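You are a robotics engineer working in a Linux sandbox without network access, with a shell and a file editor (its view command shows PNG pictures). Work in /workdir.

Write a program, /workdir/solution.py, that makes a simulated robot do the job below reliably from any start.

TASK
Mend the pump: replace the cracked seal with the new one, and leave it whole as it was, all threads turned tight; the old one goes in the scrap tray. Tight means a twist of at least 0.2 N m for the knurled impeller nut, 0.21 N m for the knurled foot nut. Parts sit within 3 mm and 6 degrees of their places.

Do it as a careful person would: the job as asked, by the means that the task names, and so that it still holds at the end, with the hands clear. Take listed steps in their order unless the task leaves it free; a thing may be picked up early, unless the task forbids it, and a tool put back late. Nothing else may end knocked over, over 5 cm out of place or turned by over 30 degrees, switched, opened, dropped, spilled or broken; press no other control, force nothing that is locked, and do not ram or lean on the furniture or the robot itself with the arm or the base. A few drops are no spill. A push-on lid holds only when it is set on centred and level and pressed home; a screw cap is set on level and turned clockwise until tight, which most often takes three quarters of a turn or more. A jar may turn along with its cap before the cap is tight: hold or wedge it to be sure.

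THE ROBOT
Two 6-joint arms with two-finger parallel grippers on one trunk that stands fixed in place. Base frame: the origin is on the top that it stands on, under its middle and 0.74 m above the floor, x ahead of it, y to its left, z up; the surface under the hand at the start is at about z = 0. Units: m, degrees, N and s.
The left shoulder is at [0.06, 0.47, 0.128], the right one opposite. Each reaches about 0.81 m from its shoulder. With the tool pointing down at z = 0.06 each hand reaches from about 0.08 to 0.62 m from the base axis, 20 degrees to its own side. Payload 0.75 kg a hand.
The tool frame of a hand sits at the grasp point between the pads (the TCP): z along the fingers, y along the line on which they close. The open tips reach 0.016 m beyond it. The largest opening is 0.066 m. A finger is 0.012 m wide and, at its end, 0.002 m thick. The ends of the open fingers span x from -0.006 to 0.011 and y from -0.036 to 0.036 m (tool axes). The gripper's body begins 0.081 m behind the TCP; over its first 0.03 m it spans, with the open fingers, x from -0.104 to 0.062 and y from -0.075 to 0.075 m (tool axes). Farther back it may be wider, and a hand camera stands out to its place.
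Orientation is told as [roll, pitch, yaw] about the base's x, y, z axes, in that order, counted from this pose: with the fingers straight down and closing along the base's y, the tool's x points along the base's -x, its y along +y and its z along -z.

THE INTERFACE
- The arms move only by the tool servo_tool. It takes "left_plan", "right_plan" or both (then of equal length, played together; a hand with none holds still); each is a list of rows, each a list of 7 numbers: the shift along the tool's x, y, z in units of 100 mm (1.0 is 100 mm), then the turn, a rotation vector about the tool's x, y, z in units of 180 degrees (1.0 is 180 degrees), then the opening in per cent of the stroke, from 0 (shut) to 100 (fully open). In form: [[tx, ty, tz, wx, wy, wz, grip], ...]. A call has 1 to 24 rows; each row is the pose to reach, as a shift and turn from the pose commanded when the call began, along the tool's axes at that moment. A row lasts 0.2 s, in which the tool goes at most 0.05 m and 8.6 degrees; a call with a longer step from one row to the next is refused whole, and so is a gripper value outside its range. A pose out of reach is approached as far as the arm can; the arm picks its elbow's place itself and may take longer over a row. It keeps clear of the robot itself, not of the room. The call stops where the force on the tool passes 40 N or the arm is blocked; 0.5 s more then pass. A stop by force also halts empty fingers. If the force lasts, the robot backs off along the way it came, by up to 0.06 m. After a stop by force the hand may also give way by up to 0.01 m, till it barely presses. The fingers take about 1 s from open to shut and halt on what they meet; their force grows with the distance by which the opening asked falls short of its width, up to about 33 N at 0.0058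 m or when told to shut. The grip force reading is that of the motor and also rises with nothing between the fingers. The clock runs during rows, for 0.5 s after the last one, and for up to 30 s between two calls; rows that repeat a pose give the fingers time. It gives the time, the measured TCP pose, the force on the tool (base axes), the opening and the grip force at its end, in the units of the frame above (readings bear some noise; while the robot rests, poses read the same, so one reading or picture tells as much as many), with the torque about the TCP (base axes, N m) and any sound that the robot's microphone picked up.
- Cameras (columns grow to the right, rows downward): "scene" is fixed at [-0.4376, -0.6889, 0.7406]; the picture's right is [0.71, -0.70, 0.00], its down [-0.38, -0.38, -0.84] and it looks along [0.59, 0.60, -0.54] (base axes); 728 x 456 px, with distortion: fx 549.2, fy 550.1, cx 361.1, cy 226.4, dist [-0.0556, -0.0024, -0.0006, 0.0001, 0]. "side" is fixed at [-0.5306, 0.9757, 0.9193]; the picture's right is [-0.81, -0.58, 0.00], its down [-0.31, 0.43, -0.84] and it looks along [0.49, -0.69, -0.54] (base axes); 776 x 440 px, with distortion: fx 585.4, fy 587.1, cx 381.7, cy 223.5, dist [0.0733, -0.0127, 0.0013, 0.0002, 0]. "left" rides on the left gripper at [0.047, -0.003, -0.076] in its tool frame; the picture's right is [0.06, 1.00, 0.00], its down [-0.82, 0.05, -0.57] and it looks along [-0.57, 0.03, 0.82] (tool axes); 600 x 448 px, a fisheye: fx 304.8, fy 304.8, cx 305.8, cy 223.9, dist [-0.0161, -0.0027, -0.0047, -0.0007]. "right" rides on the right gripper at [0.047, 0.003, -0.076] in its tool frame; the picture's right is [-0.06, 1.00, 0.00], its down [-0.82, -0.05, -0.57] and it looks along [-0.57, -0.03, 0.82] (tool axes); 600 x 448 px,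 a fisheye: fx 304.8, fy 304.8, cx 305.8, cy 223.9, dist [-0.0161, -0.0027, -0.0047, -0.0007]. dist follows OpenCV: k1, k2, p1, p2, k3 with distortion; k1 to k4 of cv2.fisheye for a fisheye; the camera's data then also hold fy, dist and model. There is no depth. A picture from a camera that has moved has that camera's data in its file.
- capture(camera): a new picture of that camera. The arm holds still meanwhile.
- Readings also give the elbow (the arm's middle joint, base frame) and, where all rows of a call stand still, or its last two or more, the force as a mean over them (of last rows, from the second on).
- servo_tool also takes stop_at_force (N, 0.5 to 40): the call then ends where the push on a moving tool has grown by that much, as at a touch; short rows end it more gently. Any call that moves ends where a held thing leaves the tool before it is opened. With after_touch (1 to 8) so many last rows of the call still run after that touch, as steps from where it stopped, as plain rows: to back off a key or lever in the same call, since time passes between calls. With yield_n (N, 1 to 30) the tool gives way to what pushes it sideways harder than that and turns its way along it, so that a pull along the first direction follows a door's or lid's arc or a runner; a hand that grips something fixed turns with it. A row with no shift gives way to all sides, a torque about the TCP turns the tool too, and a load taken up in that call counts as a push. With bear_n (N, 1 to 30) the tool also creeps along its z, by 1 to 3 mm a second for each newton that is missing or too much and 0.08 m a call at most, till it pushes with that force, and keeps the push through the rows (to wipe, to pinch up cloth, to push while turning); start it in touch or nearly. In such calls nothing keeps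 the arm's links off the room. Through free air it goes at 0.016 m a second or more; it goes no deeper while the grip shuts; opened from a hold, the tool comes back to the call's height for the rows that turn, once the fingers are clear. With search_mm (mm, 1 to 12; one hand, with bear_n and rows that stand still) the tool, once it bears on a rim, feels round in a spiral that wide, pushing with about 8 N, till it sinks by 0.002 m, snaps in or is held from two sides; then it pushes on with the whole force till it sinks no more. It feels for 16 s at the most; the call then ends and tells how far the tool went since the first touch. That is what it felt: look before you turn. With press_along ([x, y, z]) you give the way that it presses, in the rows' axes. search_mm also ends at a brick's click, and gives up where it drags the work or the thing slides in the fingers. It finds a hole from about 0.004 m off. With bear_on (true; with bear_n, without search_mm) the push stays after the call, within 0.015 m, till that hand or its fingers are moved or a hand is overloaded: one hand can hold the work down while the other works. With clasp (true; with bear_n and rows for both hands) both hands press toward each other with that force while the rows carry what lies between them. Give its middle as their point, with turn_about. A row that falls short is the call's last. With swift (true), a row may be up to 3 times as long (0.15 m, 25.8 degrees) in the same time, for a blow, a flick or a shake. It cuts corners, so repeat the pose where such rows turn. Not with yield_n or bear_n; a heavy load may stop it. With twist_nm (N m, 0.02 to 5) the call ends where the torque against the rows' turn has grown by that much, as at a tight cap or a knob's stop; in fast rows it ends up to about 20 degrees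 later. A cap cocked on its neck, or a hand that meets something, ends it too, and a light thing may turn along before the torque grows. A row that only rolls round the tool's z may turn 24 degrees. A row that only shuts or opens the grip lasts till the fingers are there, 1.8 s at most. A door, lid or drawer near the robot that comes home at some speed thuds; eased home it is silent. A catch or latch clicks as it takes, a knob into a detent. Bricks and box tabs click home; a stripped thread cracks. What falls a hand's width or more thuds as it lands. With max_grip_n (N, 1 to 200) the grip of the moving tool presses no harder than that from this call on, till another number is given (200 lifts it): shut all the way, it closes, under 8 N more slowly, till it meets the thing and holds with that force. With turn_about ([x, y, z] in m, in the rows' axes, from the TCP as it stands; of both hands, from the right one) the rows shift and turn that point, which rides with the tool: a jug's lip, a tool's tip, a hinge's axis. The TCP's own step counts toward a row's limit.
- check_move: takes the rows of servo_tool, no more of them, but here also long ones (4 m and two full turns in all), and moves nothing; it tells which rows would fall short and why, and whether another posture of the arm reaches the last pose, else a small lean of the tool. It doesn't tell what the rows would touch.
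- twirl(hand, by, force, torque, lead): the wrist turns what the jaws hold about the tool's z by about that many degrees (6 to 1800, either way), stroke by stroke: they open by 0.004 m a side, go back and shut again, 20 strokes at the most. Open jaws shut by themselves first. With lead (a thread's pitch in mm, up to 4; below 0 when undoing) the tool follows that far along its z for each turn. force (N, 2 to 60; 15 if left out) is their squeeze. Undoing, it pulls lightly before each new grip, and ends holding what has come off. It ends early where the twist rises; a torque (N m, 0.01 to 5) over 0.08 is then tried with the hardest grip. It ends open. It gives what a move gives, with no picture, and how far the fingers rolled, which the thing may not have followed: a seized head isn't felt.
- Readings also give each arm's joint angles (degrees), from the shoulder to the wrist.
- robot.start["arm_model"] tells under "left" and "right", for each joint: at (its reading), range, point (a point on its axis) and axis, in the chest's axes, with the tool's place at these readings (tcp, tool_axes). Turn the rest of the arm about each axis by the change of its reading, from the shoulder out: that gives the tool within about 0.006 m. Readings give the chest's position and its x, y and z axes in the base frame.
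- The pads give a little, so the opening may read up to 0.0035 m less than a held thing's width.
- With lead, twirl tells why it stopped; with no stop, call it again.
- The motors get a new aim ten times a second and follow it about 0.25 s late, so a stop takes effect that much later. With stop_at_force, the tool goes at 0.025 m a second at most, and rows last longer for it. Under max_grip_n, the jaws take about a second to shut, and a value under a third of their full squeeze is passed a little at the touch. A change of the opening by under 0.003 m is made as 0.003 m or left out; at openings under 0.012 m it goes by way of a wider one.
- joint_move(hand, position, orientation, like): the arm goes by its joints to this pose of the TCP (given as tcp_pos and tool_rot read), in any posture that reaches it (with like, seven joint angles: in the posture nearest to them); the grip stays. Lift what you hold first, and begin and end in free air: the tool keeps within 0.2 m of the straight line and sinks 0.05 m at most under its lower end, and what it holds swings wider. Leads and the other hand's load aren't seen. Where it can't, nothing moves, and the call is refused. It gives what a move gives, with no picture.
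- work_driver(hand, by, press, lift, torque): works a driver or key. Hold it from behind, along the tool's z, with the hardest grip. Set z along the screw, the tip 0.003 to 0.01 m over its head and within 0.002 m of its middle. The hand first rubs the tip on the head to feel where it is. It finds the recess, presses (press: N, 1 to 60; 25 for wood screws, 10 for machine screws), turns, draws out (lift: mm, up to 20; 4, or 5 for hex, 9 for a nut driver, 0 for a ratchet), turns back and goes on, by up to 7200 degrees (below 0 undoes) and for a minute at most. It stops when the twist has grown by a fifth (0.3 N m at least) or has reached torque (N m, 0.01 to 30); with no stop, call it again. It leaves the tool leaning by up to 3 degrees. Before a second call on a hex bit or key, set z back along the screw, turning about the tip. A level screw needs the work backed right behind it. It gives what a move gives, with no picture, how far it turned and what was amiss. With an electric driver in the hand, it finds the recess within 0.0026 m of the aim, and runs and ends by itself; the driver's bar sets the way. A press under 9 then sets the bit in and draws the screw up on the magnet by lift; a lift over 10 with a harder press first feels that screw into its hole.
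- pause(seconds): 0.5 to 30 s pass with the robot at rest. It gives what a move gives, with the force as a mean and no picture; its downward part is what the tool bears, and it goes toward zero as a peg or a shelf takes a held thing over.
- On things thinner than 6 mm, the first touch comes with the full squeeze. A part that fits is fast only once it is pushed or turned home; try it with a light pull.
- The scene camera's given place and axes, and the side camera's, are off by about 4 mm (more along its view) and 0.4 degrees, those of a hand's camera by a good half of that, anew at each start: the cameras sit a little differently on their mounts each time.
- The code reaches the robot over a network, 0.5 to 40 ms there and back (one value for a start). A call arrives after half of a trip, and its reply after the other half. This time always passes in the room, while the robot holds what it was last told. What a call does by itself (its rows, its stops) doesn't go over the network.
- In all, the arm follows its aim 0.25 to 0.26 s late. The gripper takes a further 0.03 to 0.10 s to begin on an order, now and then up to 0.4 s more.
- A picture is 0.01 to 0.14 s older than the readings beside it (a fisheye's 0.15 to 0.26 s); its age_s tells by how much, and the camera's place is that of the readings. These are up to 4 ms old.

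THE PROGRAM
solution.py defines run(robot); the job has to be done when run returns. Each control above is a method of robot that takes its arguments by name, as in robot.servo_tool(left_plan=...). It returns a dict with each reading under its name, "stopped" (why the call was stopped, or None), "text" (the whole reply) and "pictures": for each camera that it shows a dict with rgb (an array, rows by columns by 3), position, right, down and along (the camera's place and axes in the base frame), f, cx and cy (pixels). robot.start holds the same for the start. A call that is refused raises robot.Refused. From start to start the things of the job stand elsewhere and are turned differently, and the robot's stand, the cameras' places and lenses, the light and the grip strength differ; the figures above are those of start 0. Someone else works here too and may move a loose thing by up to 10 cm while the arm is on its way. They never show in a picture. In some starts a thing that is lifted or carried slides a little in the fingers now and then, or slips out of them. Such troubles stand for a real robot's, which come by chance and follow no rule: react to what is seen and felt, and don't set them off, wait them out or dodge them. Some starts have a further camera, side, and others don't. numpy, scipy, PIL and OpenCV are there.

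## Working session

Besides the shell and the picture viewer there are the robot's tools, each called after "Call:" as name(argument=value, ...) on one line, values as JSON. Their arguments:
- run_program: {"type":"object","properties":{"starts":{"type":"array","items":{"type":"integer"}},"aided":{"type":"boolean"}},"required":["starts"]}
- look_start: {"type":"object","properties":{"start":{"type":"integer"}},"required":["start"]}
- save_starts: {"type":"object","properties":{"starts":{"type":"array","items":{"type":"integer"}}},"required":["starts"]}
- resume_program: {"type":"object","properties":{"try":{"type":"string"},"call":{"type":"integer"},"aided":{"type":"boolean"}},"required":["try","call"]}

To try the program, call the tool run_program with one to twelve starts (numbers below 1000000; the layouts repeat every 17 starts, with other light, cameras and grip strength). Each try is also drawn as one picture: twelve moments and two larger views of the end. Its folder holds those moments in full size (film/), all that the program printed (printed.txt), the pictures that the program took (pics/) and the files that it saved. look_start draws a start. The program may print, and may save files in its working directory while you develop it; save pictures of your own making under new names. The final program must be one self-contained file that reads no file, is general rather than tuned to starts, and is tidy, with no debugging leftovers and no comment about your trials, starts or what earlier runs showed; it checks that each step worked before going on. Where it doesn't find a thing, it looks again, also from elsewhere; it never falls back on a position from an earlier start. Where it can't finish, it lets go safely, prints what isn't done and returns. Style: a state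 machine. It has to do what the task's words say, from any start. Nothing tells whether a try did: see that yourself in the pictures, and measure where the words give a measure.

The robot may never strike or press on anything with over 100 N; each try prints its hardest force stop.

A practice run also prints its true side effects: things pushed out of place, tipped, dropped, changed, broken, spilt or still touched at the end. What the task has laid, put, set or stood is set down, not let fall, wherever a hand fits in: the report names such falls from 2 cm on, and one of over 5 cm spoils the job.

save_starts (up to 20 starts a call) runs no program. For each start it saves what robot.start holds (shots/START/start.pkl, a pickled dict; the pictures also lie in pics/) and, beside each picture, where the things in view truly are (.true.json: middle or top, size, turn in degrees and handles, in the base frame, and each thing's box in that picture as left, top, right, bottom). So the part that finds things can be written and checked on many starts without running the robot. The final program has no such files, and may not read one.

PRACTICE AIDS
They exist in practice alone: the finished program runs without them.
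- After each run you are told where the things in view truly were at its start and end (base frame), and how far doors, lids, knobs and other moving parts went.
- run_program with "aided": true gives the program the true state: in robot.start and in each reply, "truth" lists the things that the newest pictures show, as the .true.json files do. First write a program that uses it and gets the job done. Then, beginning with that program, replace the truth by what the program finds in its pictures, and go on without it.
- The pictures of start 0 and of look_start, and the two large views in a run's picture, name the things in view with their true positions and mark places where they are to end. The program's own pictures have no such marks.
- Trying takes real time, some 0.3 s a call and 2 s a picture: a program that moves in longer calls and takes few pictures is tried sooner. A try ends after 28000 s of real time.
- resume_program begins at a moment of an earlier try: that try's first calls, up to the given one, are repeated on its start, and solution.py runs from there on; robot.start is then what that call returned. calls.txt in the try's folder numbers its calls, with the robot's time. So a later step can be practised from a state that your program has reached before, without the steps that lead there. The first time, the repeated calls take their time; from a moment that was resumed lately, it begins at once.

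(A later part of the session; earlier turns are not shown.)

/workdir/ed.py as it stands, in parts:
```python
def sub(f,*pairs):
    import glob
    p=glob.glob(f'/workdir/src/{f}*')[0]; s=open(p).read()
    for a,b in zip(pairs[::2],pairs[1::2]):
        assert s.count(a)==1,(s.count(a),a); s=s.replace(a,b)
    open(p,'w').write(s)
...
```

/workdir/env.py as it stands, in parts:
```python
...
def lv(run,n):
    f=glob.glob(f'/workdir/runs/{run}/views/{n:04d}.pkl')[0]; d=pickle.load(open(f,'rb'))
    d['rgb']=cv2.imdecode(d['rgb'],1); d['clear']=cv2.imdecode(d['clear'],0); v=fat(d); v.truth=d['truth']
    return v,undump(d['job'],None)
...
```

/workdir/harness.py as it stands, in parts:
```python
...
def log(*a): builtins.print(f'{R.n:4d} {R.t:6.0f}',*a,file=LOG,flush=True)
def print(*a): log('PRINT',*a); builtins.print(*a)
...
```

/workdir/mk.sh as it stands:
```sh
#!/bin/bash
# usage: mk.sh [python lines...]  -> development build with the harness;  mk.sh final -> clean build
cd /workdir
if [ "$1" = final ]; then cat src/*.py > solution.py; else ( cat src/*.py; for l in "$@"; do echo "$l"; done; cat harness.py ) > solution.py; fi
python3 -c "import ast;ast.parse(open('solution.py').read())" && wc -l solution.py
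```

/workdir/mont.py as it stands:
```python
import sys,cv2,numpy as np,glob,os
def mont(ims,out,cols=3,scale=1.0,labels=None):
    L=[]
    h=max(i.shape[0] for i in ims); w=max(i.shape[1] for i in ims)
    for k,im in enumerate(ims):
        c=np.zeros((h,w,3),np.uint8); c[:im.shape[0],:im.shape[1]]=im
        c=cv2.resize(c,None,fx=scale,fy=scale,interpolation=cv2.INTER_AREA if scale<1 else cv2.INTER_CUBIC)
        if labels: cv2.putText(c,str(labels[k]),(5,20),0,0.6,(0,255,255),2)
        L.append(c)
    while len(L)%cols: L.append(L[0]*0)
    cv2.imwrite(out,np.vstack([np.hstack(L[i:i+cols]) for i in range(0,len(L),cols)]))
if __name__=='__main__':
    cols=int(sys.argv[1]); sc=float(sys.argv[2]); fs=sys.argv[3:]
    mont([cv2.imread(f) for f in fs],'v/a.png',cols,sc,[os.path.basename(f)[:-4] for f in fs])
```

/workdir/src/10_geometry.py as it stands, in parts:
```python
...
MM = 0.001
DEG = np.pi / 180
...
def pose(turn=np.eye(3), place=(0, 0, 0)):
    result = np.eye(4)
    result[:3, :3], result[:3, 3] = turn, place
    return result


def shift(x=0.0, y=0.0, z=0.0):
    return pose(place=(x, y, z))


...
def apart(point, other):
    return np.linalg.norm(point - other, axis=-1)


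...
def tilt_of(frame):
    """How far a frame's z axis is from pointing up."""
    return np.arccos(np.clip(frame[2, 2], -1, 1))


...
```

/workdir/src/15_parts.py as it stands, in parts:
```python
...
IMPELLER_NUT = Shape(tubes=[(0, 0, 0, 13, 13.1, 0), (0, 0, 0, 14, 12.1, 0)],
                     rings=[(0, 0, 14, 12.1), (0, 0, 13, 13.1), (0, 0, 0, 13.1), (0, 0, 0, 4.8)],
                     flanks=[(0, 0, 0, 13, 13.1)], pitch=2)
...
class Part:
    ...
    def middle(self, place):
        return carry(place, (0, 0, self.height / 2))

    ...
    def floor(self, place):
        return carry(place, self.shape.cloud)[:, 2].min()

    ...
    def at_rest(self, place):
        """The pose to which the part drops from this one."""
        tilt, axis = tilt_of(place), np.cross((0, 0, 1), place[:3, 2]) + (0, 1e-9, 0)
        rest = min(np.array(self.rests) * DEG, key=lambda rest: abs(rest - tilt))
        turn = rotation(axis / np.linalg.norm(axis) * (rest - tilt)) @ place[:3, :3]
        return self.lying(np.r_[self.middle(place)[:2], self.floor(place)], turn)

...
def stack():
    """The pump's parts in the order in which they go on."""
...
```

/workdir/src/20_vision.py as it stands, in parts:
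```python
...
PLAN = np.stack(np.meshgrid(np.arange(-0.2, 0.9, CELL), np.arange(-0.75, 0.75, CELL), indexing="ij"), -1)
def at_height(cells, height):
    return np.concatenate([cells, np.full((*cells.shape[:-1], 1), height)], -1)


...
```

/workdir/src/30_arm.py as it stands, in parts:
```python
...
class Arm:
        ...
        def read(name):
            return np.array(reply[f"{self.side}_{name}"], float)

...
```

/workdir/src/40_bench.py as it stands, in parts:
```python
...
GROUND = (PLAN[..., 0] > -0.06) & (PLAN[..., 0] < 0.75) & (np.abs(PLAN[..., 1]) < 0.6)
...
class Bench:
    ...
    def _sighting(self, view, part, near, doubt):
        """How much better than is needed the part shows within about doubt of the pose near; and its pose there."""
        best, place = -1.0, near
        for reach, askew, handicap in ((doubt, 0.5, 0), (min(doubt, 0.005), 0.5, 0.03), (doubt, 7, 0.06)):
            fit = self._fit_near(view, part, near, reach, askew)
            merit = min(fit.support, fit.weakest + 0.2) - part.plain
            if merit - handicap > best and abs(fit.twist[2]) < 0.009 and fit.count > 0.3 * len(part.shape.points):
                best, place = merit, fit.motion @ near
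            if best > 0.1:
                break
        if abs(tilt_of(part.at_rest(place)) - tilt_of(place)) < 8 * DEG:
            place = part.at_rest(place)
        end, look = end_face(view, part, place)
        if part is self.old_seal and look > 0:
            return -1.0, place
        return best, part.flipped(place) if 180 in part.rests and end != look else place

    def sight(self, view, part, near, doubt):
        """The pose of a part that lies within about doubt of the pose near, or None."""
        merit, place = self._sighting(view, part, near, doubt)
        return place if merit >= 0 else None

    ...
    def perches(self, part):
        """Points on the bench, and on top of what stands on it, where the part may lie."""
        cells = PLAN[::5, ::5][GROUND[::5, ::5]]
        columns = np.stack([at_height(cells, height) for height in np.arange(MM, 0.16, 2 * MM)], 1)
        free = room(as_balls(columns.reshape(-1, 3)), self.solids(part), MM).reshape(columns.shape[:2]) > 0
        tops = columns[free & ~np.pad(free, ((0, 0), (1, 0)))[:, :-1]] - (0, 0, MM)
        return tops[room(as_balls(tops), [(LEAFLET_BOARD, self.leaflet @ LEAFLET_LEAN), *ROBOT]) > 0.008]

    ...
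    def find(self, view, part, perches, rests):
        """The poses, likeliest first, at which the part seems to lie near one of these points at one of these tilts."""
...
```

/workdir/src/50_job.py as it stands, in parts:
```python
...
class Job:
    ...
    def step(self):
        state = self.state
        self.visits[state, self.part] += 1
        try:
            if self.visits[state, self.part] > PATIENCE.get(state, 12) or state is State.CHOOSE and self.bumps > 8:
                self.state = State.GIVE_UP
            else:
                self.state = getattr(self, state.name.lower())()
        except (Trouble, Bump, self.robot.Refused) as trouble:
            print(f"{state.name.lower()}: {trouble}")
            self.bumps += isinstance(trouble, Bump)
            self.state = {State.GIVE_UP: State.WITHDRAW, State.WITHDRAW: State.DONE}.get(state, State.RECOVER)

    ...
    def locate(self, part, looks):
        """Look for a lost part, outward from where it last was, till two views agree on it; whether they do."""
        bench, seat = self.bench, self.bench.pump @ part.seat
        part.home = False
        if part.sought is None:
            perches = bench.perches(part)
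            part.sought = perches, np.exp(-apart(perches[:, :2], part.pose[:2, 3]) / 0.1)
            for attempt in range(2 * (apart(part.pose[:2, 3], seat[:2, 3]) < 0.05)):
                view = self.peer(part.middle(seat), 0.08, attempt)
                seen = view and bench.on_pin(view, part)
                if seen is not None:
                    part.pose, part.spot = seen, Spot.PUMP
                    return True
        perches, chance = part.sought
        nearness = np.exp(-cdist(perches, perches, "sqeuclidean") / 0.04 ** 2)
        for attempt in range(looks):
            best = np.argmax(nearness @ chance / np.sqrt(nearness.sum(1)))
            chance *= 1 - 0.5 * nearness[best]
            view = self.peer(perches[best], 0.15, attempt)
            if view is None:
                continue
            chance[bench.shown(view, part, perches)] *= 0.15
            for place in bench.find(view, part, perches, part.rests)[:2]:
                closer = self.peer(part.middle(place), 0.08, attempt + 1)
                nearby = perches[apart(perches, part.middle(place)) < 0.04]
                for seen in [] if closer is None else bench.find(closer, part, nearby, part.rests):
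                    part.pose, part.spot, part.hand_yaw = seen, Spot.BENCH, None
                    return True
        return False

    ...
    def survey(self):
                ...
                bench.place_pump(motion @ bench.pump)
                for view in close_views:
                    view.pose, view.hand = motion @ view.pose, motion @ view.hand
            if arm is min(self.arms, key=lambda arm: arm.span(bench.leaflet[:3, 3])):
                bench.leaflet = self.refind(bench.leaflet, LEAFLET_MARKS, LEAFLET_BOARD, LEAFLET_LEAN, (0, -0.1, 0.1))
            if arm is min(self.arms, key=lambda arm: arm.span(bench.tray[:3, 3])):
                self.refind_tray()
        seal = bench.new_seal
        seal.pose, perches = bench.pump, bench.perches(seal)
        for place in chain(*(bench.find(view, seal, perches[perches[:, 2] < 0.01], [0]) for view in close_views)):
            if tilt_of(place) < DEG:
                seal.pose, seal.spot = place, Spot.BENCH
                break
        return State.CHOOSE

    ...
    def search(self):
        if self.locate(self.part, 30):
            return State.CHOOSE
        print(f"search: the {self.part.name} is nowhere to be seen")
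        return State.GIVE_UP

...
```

```bash
cd /workdir; grep -n -E "==|FOUND|PRINT|!!|CRASH|find" runs/030_start85/log.txt | cut -c1-170 | sed -n 1,80p; grep -n -B14 -A30 "held thing left" runs/030_start88/log.txt | cut -c1-170 | head -70
```

```text
1:   0      0 == SURVEY None [0s]
49:  72    104   FOUND pump (array([105.2,  99.2,  -0.2]), np.float64(0.6))
50:  72    104   FOUND tray (array([  72.3, -172.2,    0. ]), np.float64(178.9))
51:  72    104   FOUND leaflet (array([340.4, 303.5,   0. ]), np.float64(-95.3))
52:  72    104   FOUND seal (array([105.2,  99.2,  -0.2]), np.float64(0.6))
55:  72    104 == SEARCH new seal [102s]
143: 112    182     find new seal 112 [105. 185. 144.] 90 0.84 0.70 clutter 0.65
145: 116    190     find new seal 116 [116. 184. 144.] 90 0.88 0.64 clutter 0.61
146: 116    190 == FETCH new seal [185s]
151: 120    196 PRINT fetch: the new seal is not where it was
152: 120    196 == RECOVER new seal [189s]
154: 122    198 == SEARCH new seal [191s]
158: 135    221     find new seal 135 [ 85. 181. 144.] 90 0.83 0.51 clutter 0.64
170: 188    335     find new seal 188 [139. -20.   6.] 0 0.85 0.81 clutter 0.00
172: 192    346     find new seal 192 [139. -20.   8.] 0 0.95 0.93 clutter 0.00
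173: 192    346 == UNSCREW foot nut [336s]
202: 237    434 == PARK foot nut [406s]
216: 253    459 == UNSCREW foot nut [431s]
245: 303    544 == PARK foot nut [506s]
262: 322    567 == LIFT_OFF strainer [531s]
268: 332    577 == PARK strainer [539s]
282: 347    595 == LIFT_OFF spacer [557s]
288: 360    610 == PARK spacer [570s]
301: 374    626 == LIFT_OFF spacer [587s]
307: 387    639 == PARK spacer [599s]
319: 401    654 == LIFT_OFF suction plate [615s]
325: 411    665 == PARK suction plate [625s]
340: 428    683 == UNSCREW impeller nut [646s]
369: 479    773 == PARK impeller nut [722s]
384: 496    796 == LIFT_OFF impeller [744s]
390: 509    810 == PARK impeller [755s]
403: 524    826 == LIFT_OFF cracked seal [772s]
409: 536    838 == PARK cracked seal [781s]
425: 553    855 == FETCH cracked seal [798s]
433: 567    874 == SCRAP cracked seal [813s]
454: 589    897 == FETCH new seal [833s]
462: 602    915 == FIT new seal [847s]
489: 629    942 == CHECK new seal [870s]
494: 633    945 == FETCH impeller [873s]
502: 647    961 == FIT impeller [883s]
530: 676    988 == CHECK impeller [906s]
535: 680    992 == FETCH impeller nut [909s]
540: 691   1004    !! servo_tool stopped in row 2 (left hand): the force on the tool passed its limit at 52 N (the readings are from after the stop); the commanded pose i
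541: 691   1004 PRINT fetch: stopped in row 2 (left hand): the force on the tool passed its limit at 52 N (the readings are from after the stop); the commanded pose is no
542: 691   1004 == RECOVER impeller nut [916s]
544: 693   1006 == FETCH impeller nut [917s]
549: 703   1016    !! servo_tool stopped in row 2 (left hand): the force on the tool passed its limit at 52 N (the readings are from after the stop); the commanded pose i
550: 703   1016 PRINT fetch: stopped in row 2 (left hand): the force on the tool passed its limit at 52 N (the readings are from after the stop); the commanded pose is no
551: 703   1016 == RECOVER impeller nut [924s]
553: 705   1018 == FETCH impeller nut [925s]
561: 716   1032 == FIT impeller nut [934s]
579: 735   1052 == SCREW_DOWN impeller nut [951s]
599: 766   1119    !! servo_tool stopped in row 14 (left hand): the torque grew by the amount asked; the commanded pose is now the measured one
601: 766   1119 == TIGHTEN impeller nut [998s]
615: 781   1133 PRINT impeller nut: tightened to 0.31 N m
616: 781   1133 == CHECK impeller nut [1012s]
621: 785   1136 == FETCH suction plate [1015s]
629: 798   1150 == FIT suction plate [1026s]
652: 825   1175 == CHECK suction plate [1052s]
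657: 829   1178 == FETCH spacer [1056s]
665: 842   1193 == FIT spacer [1066s]
689: 866   1215 == CHECK spacer [1086s]
694: 870   1218 == FETCH spacer [1089s]
702: 883   1232 == FIT spacer [1100s]
730: 909   1257 == CHECK spacer [1125s]
735: 913   1260 == FETCH strainer [1129s]
743: 926   1275 == FIT strainer [1140s]
765: 950   1300 == CHECK strainer [1163s]
770: 954   1303 == FETCH foot nut [1166s]
778: 967   1317 == FIT foot nut [1177s]
794: 983   1335 == SCREW_DOWN foot nut [1195s]
814:1015   1403    !! servo_tool stopped in row 13 (left hand): the torque grew by the amount asked; the commanded pose is now the measured one
816:1015   1403 == TIGHTEN foot nut [1249s]
821:1022   1411 PRINT foot nut: tightened to 0.38 N m
822:1022   1411 == CHECK foot nut [1256s]
827:1026   1414 == FETCH foot nut [1260s]
835:1039   1432 == FIT foot nut [1272s]
853:1062   1461 == SCREW_DOWN foot nut [1297s]
873:1094   1530    !! servo_tool stopped in row 13 (left hand): the torque grew by the amount asked; the commanded pose is now the measured one
875:1094   1530 == TIGHTEN foot nut [1349s]
359- 444    681     push -0.1 0.3 -0.3 0.2 0.1 -0.4 z 24.1 F [-1.  -1.2  4.5]
360- 445    682     push 1.5 -0.1 0.6 -0.2 0.3 0.0 z 22.8 F [ 0.3 -1.6  4.7]
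361- 446    683     push 2.1 -0.3 0.7 -0.2 -0.2 -0.3 z 20.6 F [ 0.6 -0.9  8.4]
362- 447    684     push 2.3 -0.3 2.8 -0.2 -0.2 -0.3 z 20.5 F [-1.8  6.8 17.8]
363- 449    686     push 0.8 -1.7 0.5 -0.4 -0.1 -0.4 z 66.0 F [ 0.4 -0.8 -6.7]
364- 451    687   look left [163. 258.  66.] rolled -29 tilt 1
365- 451    687     fit ['IMPELLER_NUT'] sup 0.79/0.74 n 122 -0.2 0.8 0.3 -0.0 -0.0 0.0
366- 451    687 == LIFT_OFF impeller [650s]
367- 457    694   look left [137.  -5. 168.] rolled -0 tilt 1
368- 457    694     fit ['BODY'] sup 0.89/0.87 n 387 -0.1 0.3 -0.2 0.1 -0.0 0.0
369- 460    697     settle -0.1 0.3 0.0 -0.2 0.2 0.0
370- 461    698     shut w 23.0 z 143.1 grip 32.5 [-0.3  1.4  0. ]
371- 462    699     push -0.0 -0.5 -1.1 0.3 -0.1 0.2 z 187.7 F [-0.9  2.5 -8.2]
372- 462    699 == PARK impeller [662s]
373: 463    701    !! servo_tool stopped in row 1 (left hand): the held thing left the tool; the commanded pose is now the measured one
374: 463    701 PRINT park: stopped in row 1 (left hand): the held thing left the tool; the commanded pose is now the measured one
375- 463    701 == RECOVER impeller [663s]
376- 466    705     push -0.2 1.9 12.7 -1.5 -0.3 -0.1 z 262.1 F [ -2.5  16.7 -10.1]
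377- 466    705 == SEARCH impeller [666s]
378- 470    708   look left [133.  12. 211.] rolled 0 tilt 1
379- 470    708     fit ['IMPELLER'] sup 0.93/0.90 n 152 -0.4 0.3 0.0 -0.2 -0.0 0.0
380- 470    708     fit ['IMPELLER'] sup 0.92/0.89 n 152 -0.4 0.3 -3.9 -0.2 -0.0 -0.0
381- 470    708     fit ['IMPELLER'] sup 0.91/0.88 n 152 -0.4 0.3 -7.8 -0.2 -0.0 -0.0
382- 470    708     fit ['IMPELLER'] sup 0.91/0.87 n 152 -0.4 0.4 -11.8 -0.2 -0.0 -0.0
383- 470    708     fit ['IMPELLER'] sup 0.91/0.87 n 152 -0.4 0.4 -11.8 -0.2 -0.0 -0.0
384- 470    708     fit ['IMPELLER'] sup 0.93/0.90 n 152 -0.4 0.4 -11.8 -0.3 -0.0 -0.0
385- 470    708     fit ['IMPELLER'] sup 0.40/0.34 n 162 -4.6 3.6 0.9 -0.1 0.2 -0.0
386- 470    708     fit ['IMPELLER'] sup 0.40/0.34 n 162 -4.6 3.6 0.9 -0.1 0.2 -0.0
387- 470    708     fit ['IMPELLER'] sup 0.51/0.33 n 162 -3.6 4.2 0.7 -0.8 5.1 0.0
388- 470    708     fit ['IMPELLER'] sup 0.43/0.34 n 162 -4.6 3.1 -1.0 0.1 -0.1 -0.0
389- 470    708     fit ['IMPELLER'] sup 0.43/0.34 n 162 -4.6 3.1 -1.0 0.1 -0.1 -0.0
390- 470    708     fit ['IMPELLER'] sup 0.51/0.38 n 162 -3.7 3.3 -1.9 -0.5 3.6 0.0
391- 470    708     fit ['IMPELLER'] sup 0.44/0.37 n 162 -4.1 2.8 -3.1 -0.0 -0.1 0.0
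392- 470    708     fit ['IMPELLER'] sup 0.44/0.37 n 162 -4.1 2.8 -3.1 -0.0 -0.1 0.0
393- 470    708     fit ['IMPELLER'] sup 0.44/0.33 n 162 -4.1 3.3 -2.0 -2.7 -2.6 0.0
394- 470    708     fit ['IMPELLER'] sup 0.46/0.40 n 162 -2.9 3.1 -4.1 0.1 -0.2 0.0
395- 470    708     fit ['IMPELLER'] sup 0.46/0.40 n 162 -2.9 3.1 -4.1 0.1 -0.2 0.0
396- 470    708     fit ['IMPELLER'] sup 0.47/0.40 n 162 -3.1 3.2 -2.5 0.7 -2.5 0.0
397- 470    708     fit ['IMPELLER'] sup 0.51/0.43 n 162 -0.7 3.3 -6.1 0.5 0.2 -0.0
398- 470    708     fit ['IMPELLER'] sup 0.51/0.43 n 162 -0.7 3.3 -6.1 0.5 0.2 -0.0
399- 470    708     fit ['IMPELLER'] sup 0.55/0.51 n 162 -0.9 3.8 -2.6 4.0 1.0 -0.0
400- 470    708     fit ['IMPELLER'] sup 0.30/0.27 n 162 -4.3 3.6 -0.3 -0.1 0.0 0.0
401- 470    708     fit ['IMPELLER'] sup 0.30/0.27 n 162 -4.3 3.6 -0.3 -0.1 0.0 0.0
402- 470    708     fit ['IMPELLER'] sup 0.46/0.37 n 162 -3.7 2.6 -3.6 -1.5 3.1 0.0
403- 470    708 == LIFT_OFF impeller [670s]
404- 474    712   look left [138.  -5. 174.] rolled 0 tilt 0
```

```bash
cd /workdir && cat env.py l5.py ed.py
```

```text
import glob,pickle,os,sys,time
for _f in sorted(glob.glob('/workdir/src/*.py')): exec(compile(open(_f).read(),_f,'exec'))
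np.set_printoptions(suppress=True,linewidth=200)
from top import truth
from mont import mont
def md(x): return np.round(np.r_[x[:3]/MM,x[3:6]/DEG],1)
def draw(view,things,others=(),zoom=2,col=(0,255,0),im=None):
    if im is None: im=cv2.resize(view.rgb[:,:,::-1],None,fx=zoom,fy=zoom,interpolation=cv2.INTER_CUBIC)
    for u in view.outline(things,others)[1]: cv2.circle(im,tuple(np.round(((u+.5)*zoom-.5)*16).astype(int)),12,col,-1,cv2.LINE_AA,4)
    return im
def fat(d):
    v=View(d); v.clear=d['clear']; v.hand=d.get('hand'); v.opening=d.get('opening',0); return v
G=lambda p:type('g',(),p)
def start(k): return pickle.load(open(f'/workdir/shots/{k}/start.pkl','rb'))
def tp(k,n):
    t=[t for t in truth(k) if t['name']==n][0]; return upright((*t.get('centre',t.get('top'))[:2],0),t['yaw']*DEG)
exec(open('/workdir/harness.py').read().split('def install')[0].replace('def print(','def _print('))
def lv(run,n):
    f=glob.glob(f'/workdir/runs/{run}/views/{n:04d}.pkl')[0]; d=pickle.load(open(f,'rb'))
    d['rgb']=cv2.imdecode(d['rgb'],1); d['clear']=cv2.imdecode(d['clear'],0); v=fat(d); v.truth=d['truth']
    return v,undump(d['job'],None)
def ids(run): return sorted(int(os.path.basename(f)[:4]) for f in glob.glob(f'/workdir/runs/{run}/views/*.pkl'))
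def state(run,n): return undump(open(glob.glob(f'/workdir/runs/{run}/states/{n:04d}.pkl')[0],'rb').read(),None)
exec(open('env.py').read())
run=sys.argv[1]; ns=eval(sys.argv[2])
ims=[lv(run,n)[0].rgb[:,:,::-1] for n in ns]
mont(ims,'v/a.png',int(sys.argv[3]) if len(sys.argv)>3 else 3,float(sys.argv[4]) if len(sys.argv)>4 else 1.0,ns)
def sub(f,*pairs):
    import glob
    p=glob.glob(f'/workdir/src/{f}*')[0]; s=open(p).read()
    for a,b in zip(pairs[::2],pairs[1::2]):
        assert s.count(a)==1,(s.count(a),a); s=s.replace(a,b)
    open(p,'w').write(s)
def between(f,a,b,new):
    import glob
    p=glob.glob(f'/workdir/src/{f}*')[0]; s=open(p).read(); assert s.count(a)==1,(s.count(a),a); i=s.index(a); j=s.index(b,i+1) if b else len(s)
    open(p,'w').write(s[:i]+new+s[j:])
```

```bash
cd /workdir && sed -n 140,172p runs/030_start85/log.txt | cut -c1-150; sed -n 368,384p runs/030_start85/log.txt | cut -c1-150; sed -n 535,562p runs/030_start85/log.txt | cut -c1-150; ls runs/030_start85/views | tr '\n' ' '; sed -n 685,706p runs/030_start85/calls.txt | cut -c1-260
```

```text
 104    167   look left [100.  43. 237.] rolled -46 tilt 0
 108    174   look left [ 49. 121. 230.] rolled 50 tilt 0
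 112    182   look left [164. 156. 236.] rolled 2 tilt 1
 112    182     find new seal 112 [105. 185. 144.] 90 0.84 0.70 clutter 0.65
 116    190   look left [122. 186. 225.] rolled 95 tilt 1
 116    190     find new seal 116 [116. 184. 144.] 90 0.88 0.64 clutter 0.61
 116    190 == FETCH new seal [185s]
 120    196   look left [117. 193. 206.] rolled 31 tilt 41
 120    196     fit ['SEAL'] sup 0.48/0.40 n 27 -11.7 -29.0 2.7 0.0 -0.0 -6.1
 120    196     fit ['SEAL'] sup 0.32/0.26 n 114 -3.8 1.1 -0.2 -0.0 0.0 -4.0
 120    196     fit ['SEAL'] sup 0.37/0.25 n 27 -11.8 -29.2 2.4 0.4 -0.0 -6.5
 120    196 PRINT fetch: the new seal is not where it was
 120    196 == RECOVER new seal [189s]
 122    198     push 1.0 1.4 1.3 0.3 -0.3 0.4 z 237.2 F [ 1.5 -1.1 -4.5]
 122    198 == SEARCH new seal [191s]
 126    203   look left [ 91. 127. 240.] rolled 2 tilt 1
 130    210   look left [133.  28. 237.] rolled 96 tilt 0
 135    221   look left [ 68. 198. 230.] rolled -95 tilt 0
 135    221     find new seal 135 [ 85. 181. 144.] 90 0.83 0.51 clutter 0.64
 140    234   look left [ 95. 164. 224.] rolled 153 tilt 1
 144    238   look left [ 20. 134. 228.] rolled 155 tilt 15
 149    249   look left [ 78.  44. 280.] rolled -46 tilt 0
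 154    256   look left [189. 229. 149.] rolled 52 tilt 0
 159    267   look left [119.   4. 226.] rolled 1 tilt 0
 163    275   look left [131. 102. 248.] rolled 96 tilt 0
 167    284   look left [-52. 159. 154.] rolled -94 tilt 0
 174    300   look left [275.  33. 184.] rolled 154 tilt 1
 179    314   look left [ 51.  31. 212.] rolled -47 tilt 15
 183    322   look left [118. 124. 250.] rolled 50 tilt 1
 188    335   look right [ 122. -110.  135.] rolled 7 tilt 3
 188    335     find new seal 188 [139. -20.   6.] 0 0.85 0.81 clutter 0.00
 192    346   look right [115. -54. 166.] rolled 99 tilt 15
 192    346     find new seal 192 [139. -20.   8.] 0 0.95 0.93 clutter 0.00
 479    773     push 0.2 -2.1 -1.4 -0.1 0.0 -0.0 z 175.3 F [-0.1 -1.5 -5.8]
 479    773 == PARK impeller nut [722s]
 485    785   look left [-39. 319.  67.] rolled 2 tilt 0
 485    785     fit ['IMPELLER_NUT'] sup 0.80/0.79 n 123 -0.3 0.0 0.7 0.1 -1.2 -0.0
 485    785     fit ['IMPELLER_NUT'] sup 0.86/0.79 n 123 -0.5 0.0 1.1 0.2 -1.3 -0.0
 485    785     hold [ 0.6  0.  20.8] tilt 0.4
 486    787     settle 1.6 -0.2 2.6 -0.2 -0.1 0.5
 487    788     push -0.1 1.7 -2.0 0.2 -0.3 -0.2 z 26.3 F [1.3 1.1 3.1]
 488    789     push 0.4 -0.2 0.2 -0.1 -0.0 0.2 z 26.2 F [-1.6 -1.2  2.3]
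 489    790     push 1.2 0.4 0.4 -0.3 0.1 0.2 z 24.2 F [-1.7 -1.5  2.8]
 490    791     push -0.2 -1.3 1.3 -0.3 0.1 0.2 z 22.9 F [4.9 4.7 0.6]
 491    792     push -0.1 -1.0 1.4 -0.4 0.2 0.3 z 20.8 F [ 1.2 -0.5 12. ]
 492    792     push -0.1 -1.1 3.4 -0.4 0.2 0.4 z 20.6 F [ 5.6  4.  24.7]
 494    795     push -1.4 0.6 1.2 -0.4 0.4 -0.1 z 66.5 F [ 0.1 -1.  -6.7]
 496    796   look left [-42. 319.  67.] rolled 1 tilt 1
 496    796     fit ['IMPELLER_NUT'] sup 0.63/0.55 n 123 1.1 1.0 -1.9 -0.1 -0.1 0.0
 496    796 == LIFT_OFF impeller [744s]
 680    992 == FETCH impeller nut [909s]
 686    998   look left [-38. 320.  65.] rolled -0 tilt 1
 686    998     fit ['IMPELLER_NUT'] sup 0.59/0.57 n 123 -1.8 -2.6 -5.2 -0.0 0.0 0.0
 689   1001   look left [-40. 317.  34.] rolled 1 tilt 0
 689   1001     fit ['IMPELLER_NUT'] sup 0.54/0.50 n 123 -0.5 -0.3 0.9 -0.1 -0.1 0.0
 691   1004    !! servo_tool stopped in row 2 (left hand): the force on the tool passed its limit at 52 N (the readings are from after the stop); the 
 691   1004 PRINT fetch: stopped in row 2 (left hand): the force on the tool passed its limit at 52 N (the readings are from after the stop); the comm
 691   1004 == RECOVER impeller nut [916s]
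 693   1006     push -1.9 -4.6 2.3 -0.7 0.3 -0.1 z 49.3 F [ 0.  -0.7 -7.1]
 693   1006 == FETCH impeller nut [917s]
 697   1010   look left [-45. 312.  65.] rolled 52 tilt 1
 697   1010     fit ['IMPELLER_NUT'] sup 0.62/0.59 n 123 -1.3 3.2 -3.3 -0.0 0.0 0.0
 700   1014   look left [-41. 322.  29.] rolled 50 tilt 1
 700   1014     fit ['IMPELLER_NUT'] sup 0.51/0.48 n 123 -0.8 -0.7 3.6 -0.1 0.0 0.0
 703   1016    !! servo_tool stopped in row 2 (left hand): the force on the tool passed its limit at 52 N (the readings are from after the stop); the 
 703   1016 PRINT fetch: stopped in row 2 (left hand): the force on the tool passed its limit at 52 N (the readings are from after the stop); the comm
 703   1016 == RECOVER impeller nut [924s]
 705   1018     push -0.2 0.3 -4.7 0.2 -0.1 -0.8 z 42.2 F [-1.3  0.1 -7. ]
 705   1018 == FETCH impeller nut [925s]
 709   1024   look left [-46. 319.  58.] rolled -50 tilt 0
 709   1024     fit ['IMPELLER_NUT'] sup 0.67/0.58 n 123 4.9 0.0 3.7 -0.1 -0.1 -0.0
 712   1027   look left [-38. 321.  36.] rolled -50 tilt 1
 712   1027     fit ['IMPELLER_NUT'] sup 0.80/0.78 n 123 -0.7 0.5 2.9 -0.1 0.0 -0.0
 714   1029     settle -0.4 -0.4 -0.1 0.2 0.1 -0.1
 715   1030     shut w 24.8 z 19.8 grip 33.3 [-1.7 -2.2 -0.2]
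 716   1032     push -2.0 -1.8 2.1 -0.7 0.3 0.5 z 46.9 F [ 0.  -1.  -7.9]
 716   1032 == FIT impeller nut [934s]
 721   1039   look left [105. 102. 179.] rolled -159 tilt 1
0008.pkl 0011.pkl 0013.pkl 0016.pkl 0020.pkl 0023.pkl 0025.pkl 0028.pkl 0031.pkl 0034.pkl 0037.pkl 0040.pkl 0043.pkl 0046.pkl 0050.pkl 0054.pkl 0057.pkl 0060.pkl 0063.pkl 0066.pkl 0069.pkl 0072.pkl 0077.pkl 0081.pkl 0085.pkl 0089.pkl 0094.pkl 0099.pkl 0104.pkl 0108.pkl 0112.pkl 0116.pkl 0120.pkl 0126.pkl 0130.pkl 0135.pkl 0140.pkl 0144.pkl 0149.pkl 0154.pkl 0159.pkl 0163.pkl 0167.pkl 0174.pkl 0179.pkl 0183.pkl 0188.pkl 0192.pkl 0199.pkl 0243.pkl 0253.pkl 0259.pkl 0308.pkl 0322.pkl 0328.pkl 0337.pkl 0347.pkl 0353.pkl 0365.pkl 0374.pkl 0380.pkl 0392.pkl 0401.pkl 0407.pkl 0416.pkl 0428.pkl 0435.pkl 0485.pkl 0496.pkl 0502.pkl 0514.pkl 0524.pkl 0530.pkl 0541.pkl 0553.pkl 0560.pkl 0563.pkl 0571.pkl 0575.pkl 0585.pkl 0589.pkl 0595.pkl 0598.pkl 0607.pkl 0611.pkl 0633.pkl 0638.pkl 0641.pkl 0652.pkl 0656.pkl 0680.pkl 0686.pkl 0689.pkl 0697.pkl 0700.pkl 0709.pkl 0712.pkl 0721.pkl 0725.pkl 0785.pkl 0790.pkl 0793.pkl 0803.pkl 0810.pkl 0829.pkl 0835.pkl 0838.pkl 0847.pkl 0850.pkl 0870.pkl 0876.pkl 0879.pkl 0888.pkl 0891.pkl 0913.pkl 0919.pkl 0922.pkl 0931.pkl 0936.pkl 0954.pkl 0960.pkl 0963.pkl 0972.pkl 0975.pkl 1026.pkl 1032.pkl 1035.pkl 1045.pkl 1052.pkl 1108.pkl 685 998.4 s pause
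686 998.4 s capture
687 1000.3 s servo_tool
688 1001.4 s pause
689 1001.4 s capture
690 1002.7 s servo_tool
691 1003.7 s servo_tool
692 1004.7 s pause
693 1005.7 s servo_tool
694 1007.0 s servo_tool
695 1009.1 s servo_tool
696 1010.1 s pause
697 1010.2 s capture
698 1012.5 s servo_tool
699 1013.5 s pause
700 1013.5 s capture
701 1014.6 s servo_tool
702 1015.6 s servo_tool
703 1016.4 s servo_tool
704 1017.4 s pause
705 1018.4 s servo_tool
706 1019.7 s servo_tool
```

```bash
cd /workdir && python3 l5.py 030_start85 "[112,116,496,686,689,712]" 3 1.0
```

```text
(no output)
```

View /workdir/v/a.png

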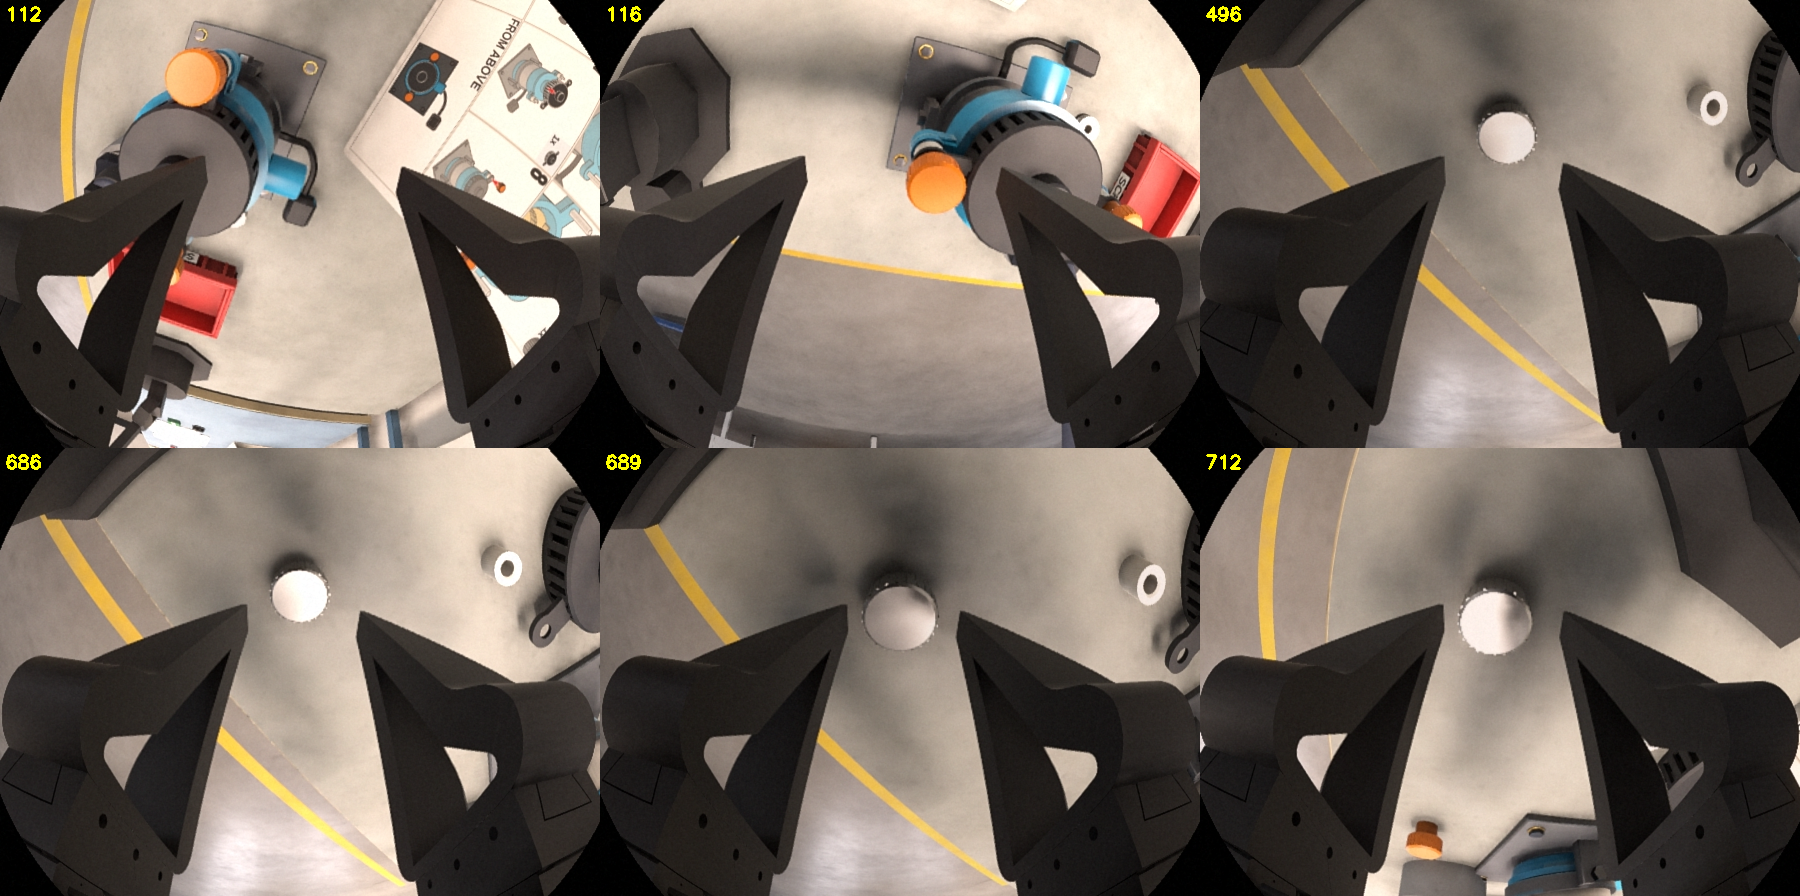

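```bash
cd /workdir && cat > z1.py <<'E'
exec(open('env.py').read())
import re,collections
for run in sorted(glob.glob('runs/030_*'))+sorted(glob.glob('runs/028_*')):
    run=os.path.basename(run); L=open(f'runs/{run}/log.txt').read().split('\n'); out=[]
    st=None
    for i,l in enumerate(L):
        m=re.search(r'== (\w+) (.*) \[',l)
        if m: st=m.groups()
        if ' look ' in l and st and st[0]=='PARK' and 'push' in L[i-1]:
            n=int(l.split()[0]); v,j=lv(run,n); p=j.part
            s=j.bench.sight(v,p,p.pose,.012)
            out.append(f"{p.name[:3]}{p.name.split()[-1][:1]}{j.arm.side[0].upper()} {p.floor(p.pose)/MM:.1f}/{'-' if s is None else round(p.floor(s)/MM,1)}")
    print(run[-2:],' '.join(out))
E
python3 z1.py
```

```text
85 foonL -0.2/-0.8 foonL -1.8/-1.2 strsL -0.2/-0.5 spasL 0.1/-0.4 spasL 0.4/0.1 sucpL -0.7/-1.1 impnL -0.7/-2.6 impiL -0.1/-0.1 crasL -1.1/-0.9
86 foonR -0.1/-0.5 foonL -1.6/-1.8 strsL -1.0/-1.0 spasR 0.0/-0.5 spasL -0.6/-1.0 sucpL -0.9/-0.5 impnL -0.7/-2.3 impiL -0.8/-1.2
87 foonR -1.8/-1.8 foonL -0.8/-0.7 strsL -1.0/-0.9 spasR 0.3/0.1 spasL -0.8/-1.4 sucpL 0.5/0.1 impnL 0.2/0.3 impiL -0.4/-0.4 crasL 1.1/1.1
88 foonR -2.3/-0.9 foonL -0.9/-1.0 strsL -0.4/-0.4 spasR -1.7/-1.1 spasL -0.6/-1.0 sucpL 0.0/0.1 impnL -0.5/-0.2 impiL -0.4/-0.1
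89 foonR -3.5/-2.3 foonL -0.9/-1.4 strsL -0.8/-1.0 spasR -0.6/-0.5 spasL -0.8/-0.8 sucpL -0.7/-1.0 impnL -0.7/-6.9 impiL -0.4/-0.2 crasL 0.7/0.6 newsL 0.1/0.7
91 foonL -1.6/-1.3 foonL -3.4/-3.1 strsL -0.9/-1.6 spasL -2.8/-1.8 spasL 0.1/0.5 sucpL -0.9/0.0 impnL -1.9/-3.3 impiL -2.0/-1.9 newsR -0.2/3.2
68 foonL -0.8/-1.0 foonL -0.9/-0.6 strsL -0.1/-1.1 spasL -0.8/-0.7 spasL -1.5/-1.5 sucpL -2.7/-1.2 impnL 3.2/-0.8 impiL -0.2/-0.3 crasL -0.6/-0.7 newsL -0.2/0.8
73 foonL 0.7/1.1 foonL 1.0/1.3 strsL 0.2/0.7 spasL 1.1/1.4 spasL 0.4/0.5 sucpL -0.0/0.8 impnL 1.1/0.6 impiL 0.2/0.5
76 foonL -0.1/-0.3 foonL -2.0/-2.7 strsL 0.7/1.0 spasL 1.4/0.6 spasL 0.2/-0.1 sucpL 0.7/0.1 impnL 1.2/0.4 impiL 1.9/1.9 crasL 2.8/1.2
81 foonL -2.5/-2.2 foonL -3.1/-2.8 strsL -1.9/-2.2 spasL -3.0/-2.1 spasL -2.4/-2.8 sucpL -0.9/-0.8 impnL -1.0/-1.9
```

```bash
cd /workdir && cp -r src src_030 && python3 - <<'E'
from ed import *
sub('40','''        if abs(tilt_of(part.at_rest(place)) - tilt_of(place)) < 8 * DEG:
            place = part.at_rest(place)
''','''        if abs(tilt_of(part.at_rest(place)) - tilt_of(place)) < 8 * DEG:
            place = part.at_rest(place)
        if part.shape is IMPELLER_NUT:  # its shiny rims do not tell its distance
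            ray = part.middle(place) - view.pose[:3, 3]
            place = shift(*ray * (part.floor(near) - part.floor(place)) / ray[2]) @ place
''','''        """Points on the bench, and on top of what stands on it, where the part may lie."""
        cells = PLAN[::5, ::5][GROUND[::5, ::5]]
        columns = np.stack([at_height(cells, height) for height in np.arange(MM, 0.16, 2 * MM)], 1)
''','''        """Points on the bench, and on top of what stands on it, to which the part may have been moved or dropped."""
        cells = PLAN[::5, ::5][GROUND[::5, ::5]]
        highest = np.clip(part.floor(part.pose) + 0.012, 0.012, 0.16)
        columns = np.stack([at_height(cells, height) for height in np.arange(MM, highest, 2 * MM)], 1)
''')
sub('50','''        seal.pose, perches = bench.pump, bench.perches(seal)
        for place in chain(*(bench.find(view, seal, perches[perches[:, 2] < 0.01], [0]) for view in close_views)):
''','''        seal.pose = bench.pump
        perches = bench.perches(seal)
        for place in chain.from_iterable(bench.find(view, seal, perches, [0]) for view in close_views):
''','''        except (Trouble, Bump, self.robot.Refused) as trouble:''','''        except (Trouble, Bump, self.robot.Refused, ValueError) as trouble:''',
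'''            for attempt in range(2 * (apart(part.pose[:2, 3], seat[:2, 3]) < 0.05)):
''','''            over_pin = apart(part.pose[:2, 3], seat[:2, 3]) < 0.05 and part.floor(part.pose) > seat[2, 3] - 0.02
            for attempt in range(2 * over_pin):
''')
E
./mk.sh; grep -n "fetch: the foot nut" -B8 -A30 runs/030_start89/log.txt | cut -c1-150 | head -60
```

```text
2029 solution.py
804- 958   1220   look left [144.  51. 203.] rolled 15 tilt 1
805- 958   1220     fit ['BODY'] sup 0.80/0.74 n 180 0.2 -0.0 -0.0 0.0 -0.0 0.1
806- 958   1220     fit ['STRAINER'] sup 0.86/0.85 n 158 -0.3 -0.9 -0.5 -0.3 0.2 0.1
807- 958   1220 == FETCH foot nut [1132s]
808- 964   1226   look left [251. 159.  77.] rolled 2 tilt 0
809- 964   1226     fit ['FOOT_NUT'] sup 0.38/0.29 n 138 7.5 -24.0 -0.7 -0.1 0.0 -0.0
810- 964   1226     fit ['FOOT_NUT'] sup 0.24/0.19 n 127 2.9 -3.4 3.2 0.0 0.0 -0.0
811- 964   1226     fit ['FOOT_NUT'] sup 0.37/0.31 n 141 8.8 -22.1 0.5 6.5 -6.2 0.0
812: 964   1226 PRINT fetch: the foot nut is not where it was
813- 964   1226 == RECOVER foot nut [1137s]
814- 966   1229     push -0.2 -0.1 -1.5 0.2 0.1 0.0 z 105.6 F [ 0.9 -0.3 -7.2]
815- 966   1229 == SEARCH foot nut [1138s]
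816- 970   1232   look left [234. 177. 148.] rolled 3 tilt 0
817- 970   1232     find foot nut 970 [259. 132.  13.] 0 0.87 0.80 clutter 0.00
818- 974   1248   look left [274. 137.  93.] rolled 95 tilt 0
819- 974   1248     find foot nut 974 [259. 131.  12.] 0 0.85 0.84 clutter 0.00
820- 974   1248 == FETCH foot nut [1163s]
821- 980   1260   look left [260. 131.  76.] rolled -89 tilt 0
822- 980   1260     fit ['FOOT_NUT'] sup 0.70/0.66 n 127 0.1 0.4 0.8 0.1 -0.1 -0.0
823- 983   1263   look left [259. 131.  49.] rolled -89 tilt 0
824- 983   1263     fit ['FOOT_NUT'] sup 0.74/0.72 n 127 0.2 0.0 -1.0 0.0 -0.1 0.0
825- 985   1265     settle 0.1 -0.4 -0.9 0.1 -0.0 0.5
826- 986   1266     shut w 25.9 z 26.1 grip 33.0 [ 1.3 -2.3 -0.1]
827- 987   1267     push -0.5 0.5 -0.7 0.2 0.1 -0.0 z 50.4 F [ 2.  -1.6 -5.7]
828- 987   1267 == FIT foot nut [1177s]
829- 992   1272   look left [145. 118. 202.] rolled -157 tilt 0
830- 992   1272     fit ['FOOT_NUT'] sup 0.80/0.68 n 132 -0.4 -0.2 -0.2 -0.1 0.9 0.0
831- 992   1272     fit ['FOOT_NUT'] sup 0.74/0.66 n 133 -0.4 -0.2 -0.2 -0.2 1.2 0.0
832- 992   1272     hold [-0.3 -0.2 27.9] tilt 1.0
833- 992   1272     fit ['BODY'] sup 0.79/0.76 n 242 -0.8 0.1 -0.8 0.0 0.0 -0.1
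834- 994   1274     settle -0.5 0.1 -0.4 -0.3 0.7 0.4
835- 996   1275   look left [144. 116. 193.] rolled -157 tilt 1
836- 996   1275     fit ['FOOT_NUT'] sup 0.76/0.68 n 132 0.0 -0.0 -0.0 -0.1 0.1 0.0
837- 996   1275     fit ['FOOT_NUT'] sup 0.75/0.66 n 132 0.0 0.0 -0.0 -0.1 0.1 0.0
838- 996   1275     hold [-0.2 -0.2 27.9] tilt 1.1
839- 996   1275     fit ['BODY'] sup 0.84/0.83 n 201 0.0 -0.1 0.0 -0.0 -0.0 -0.0
840-1001   1280     settle -0.9 0.0 -1.4 0.0 0.4 -0.0
841-1002   1281     push 0.4 0.9 0.9 0.2 -0.1 0.1 z 186.2 F [ 0.4 -1.8  5.5]
842-1003   1282     push 0.3 -0.1 0.8 -0.1 -0.0 0.2 z 183.8 F [ 0.2 -0.6  3.9]
```

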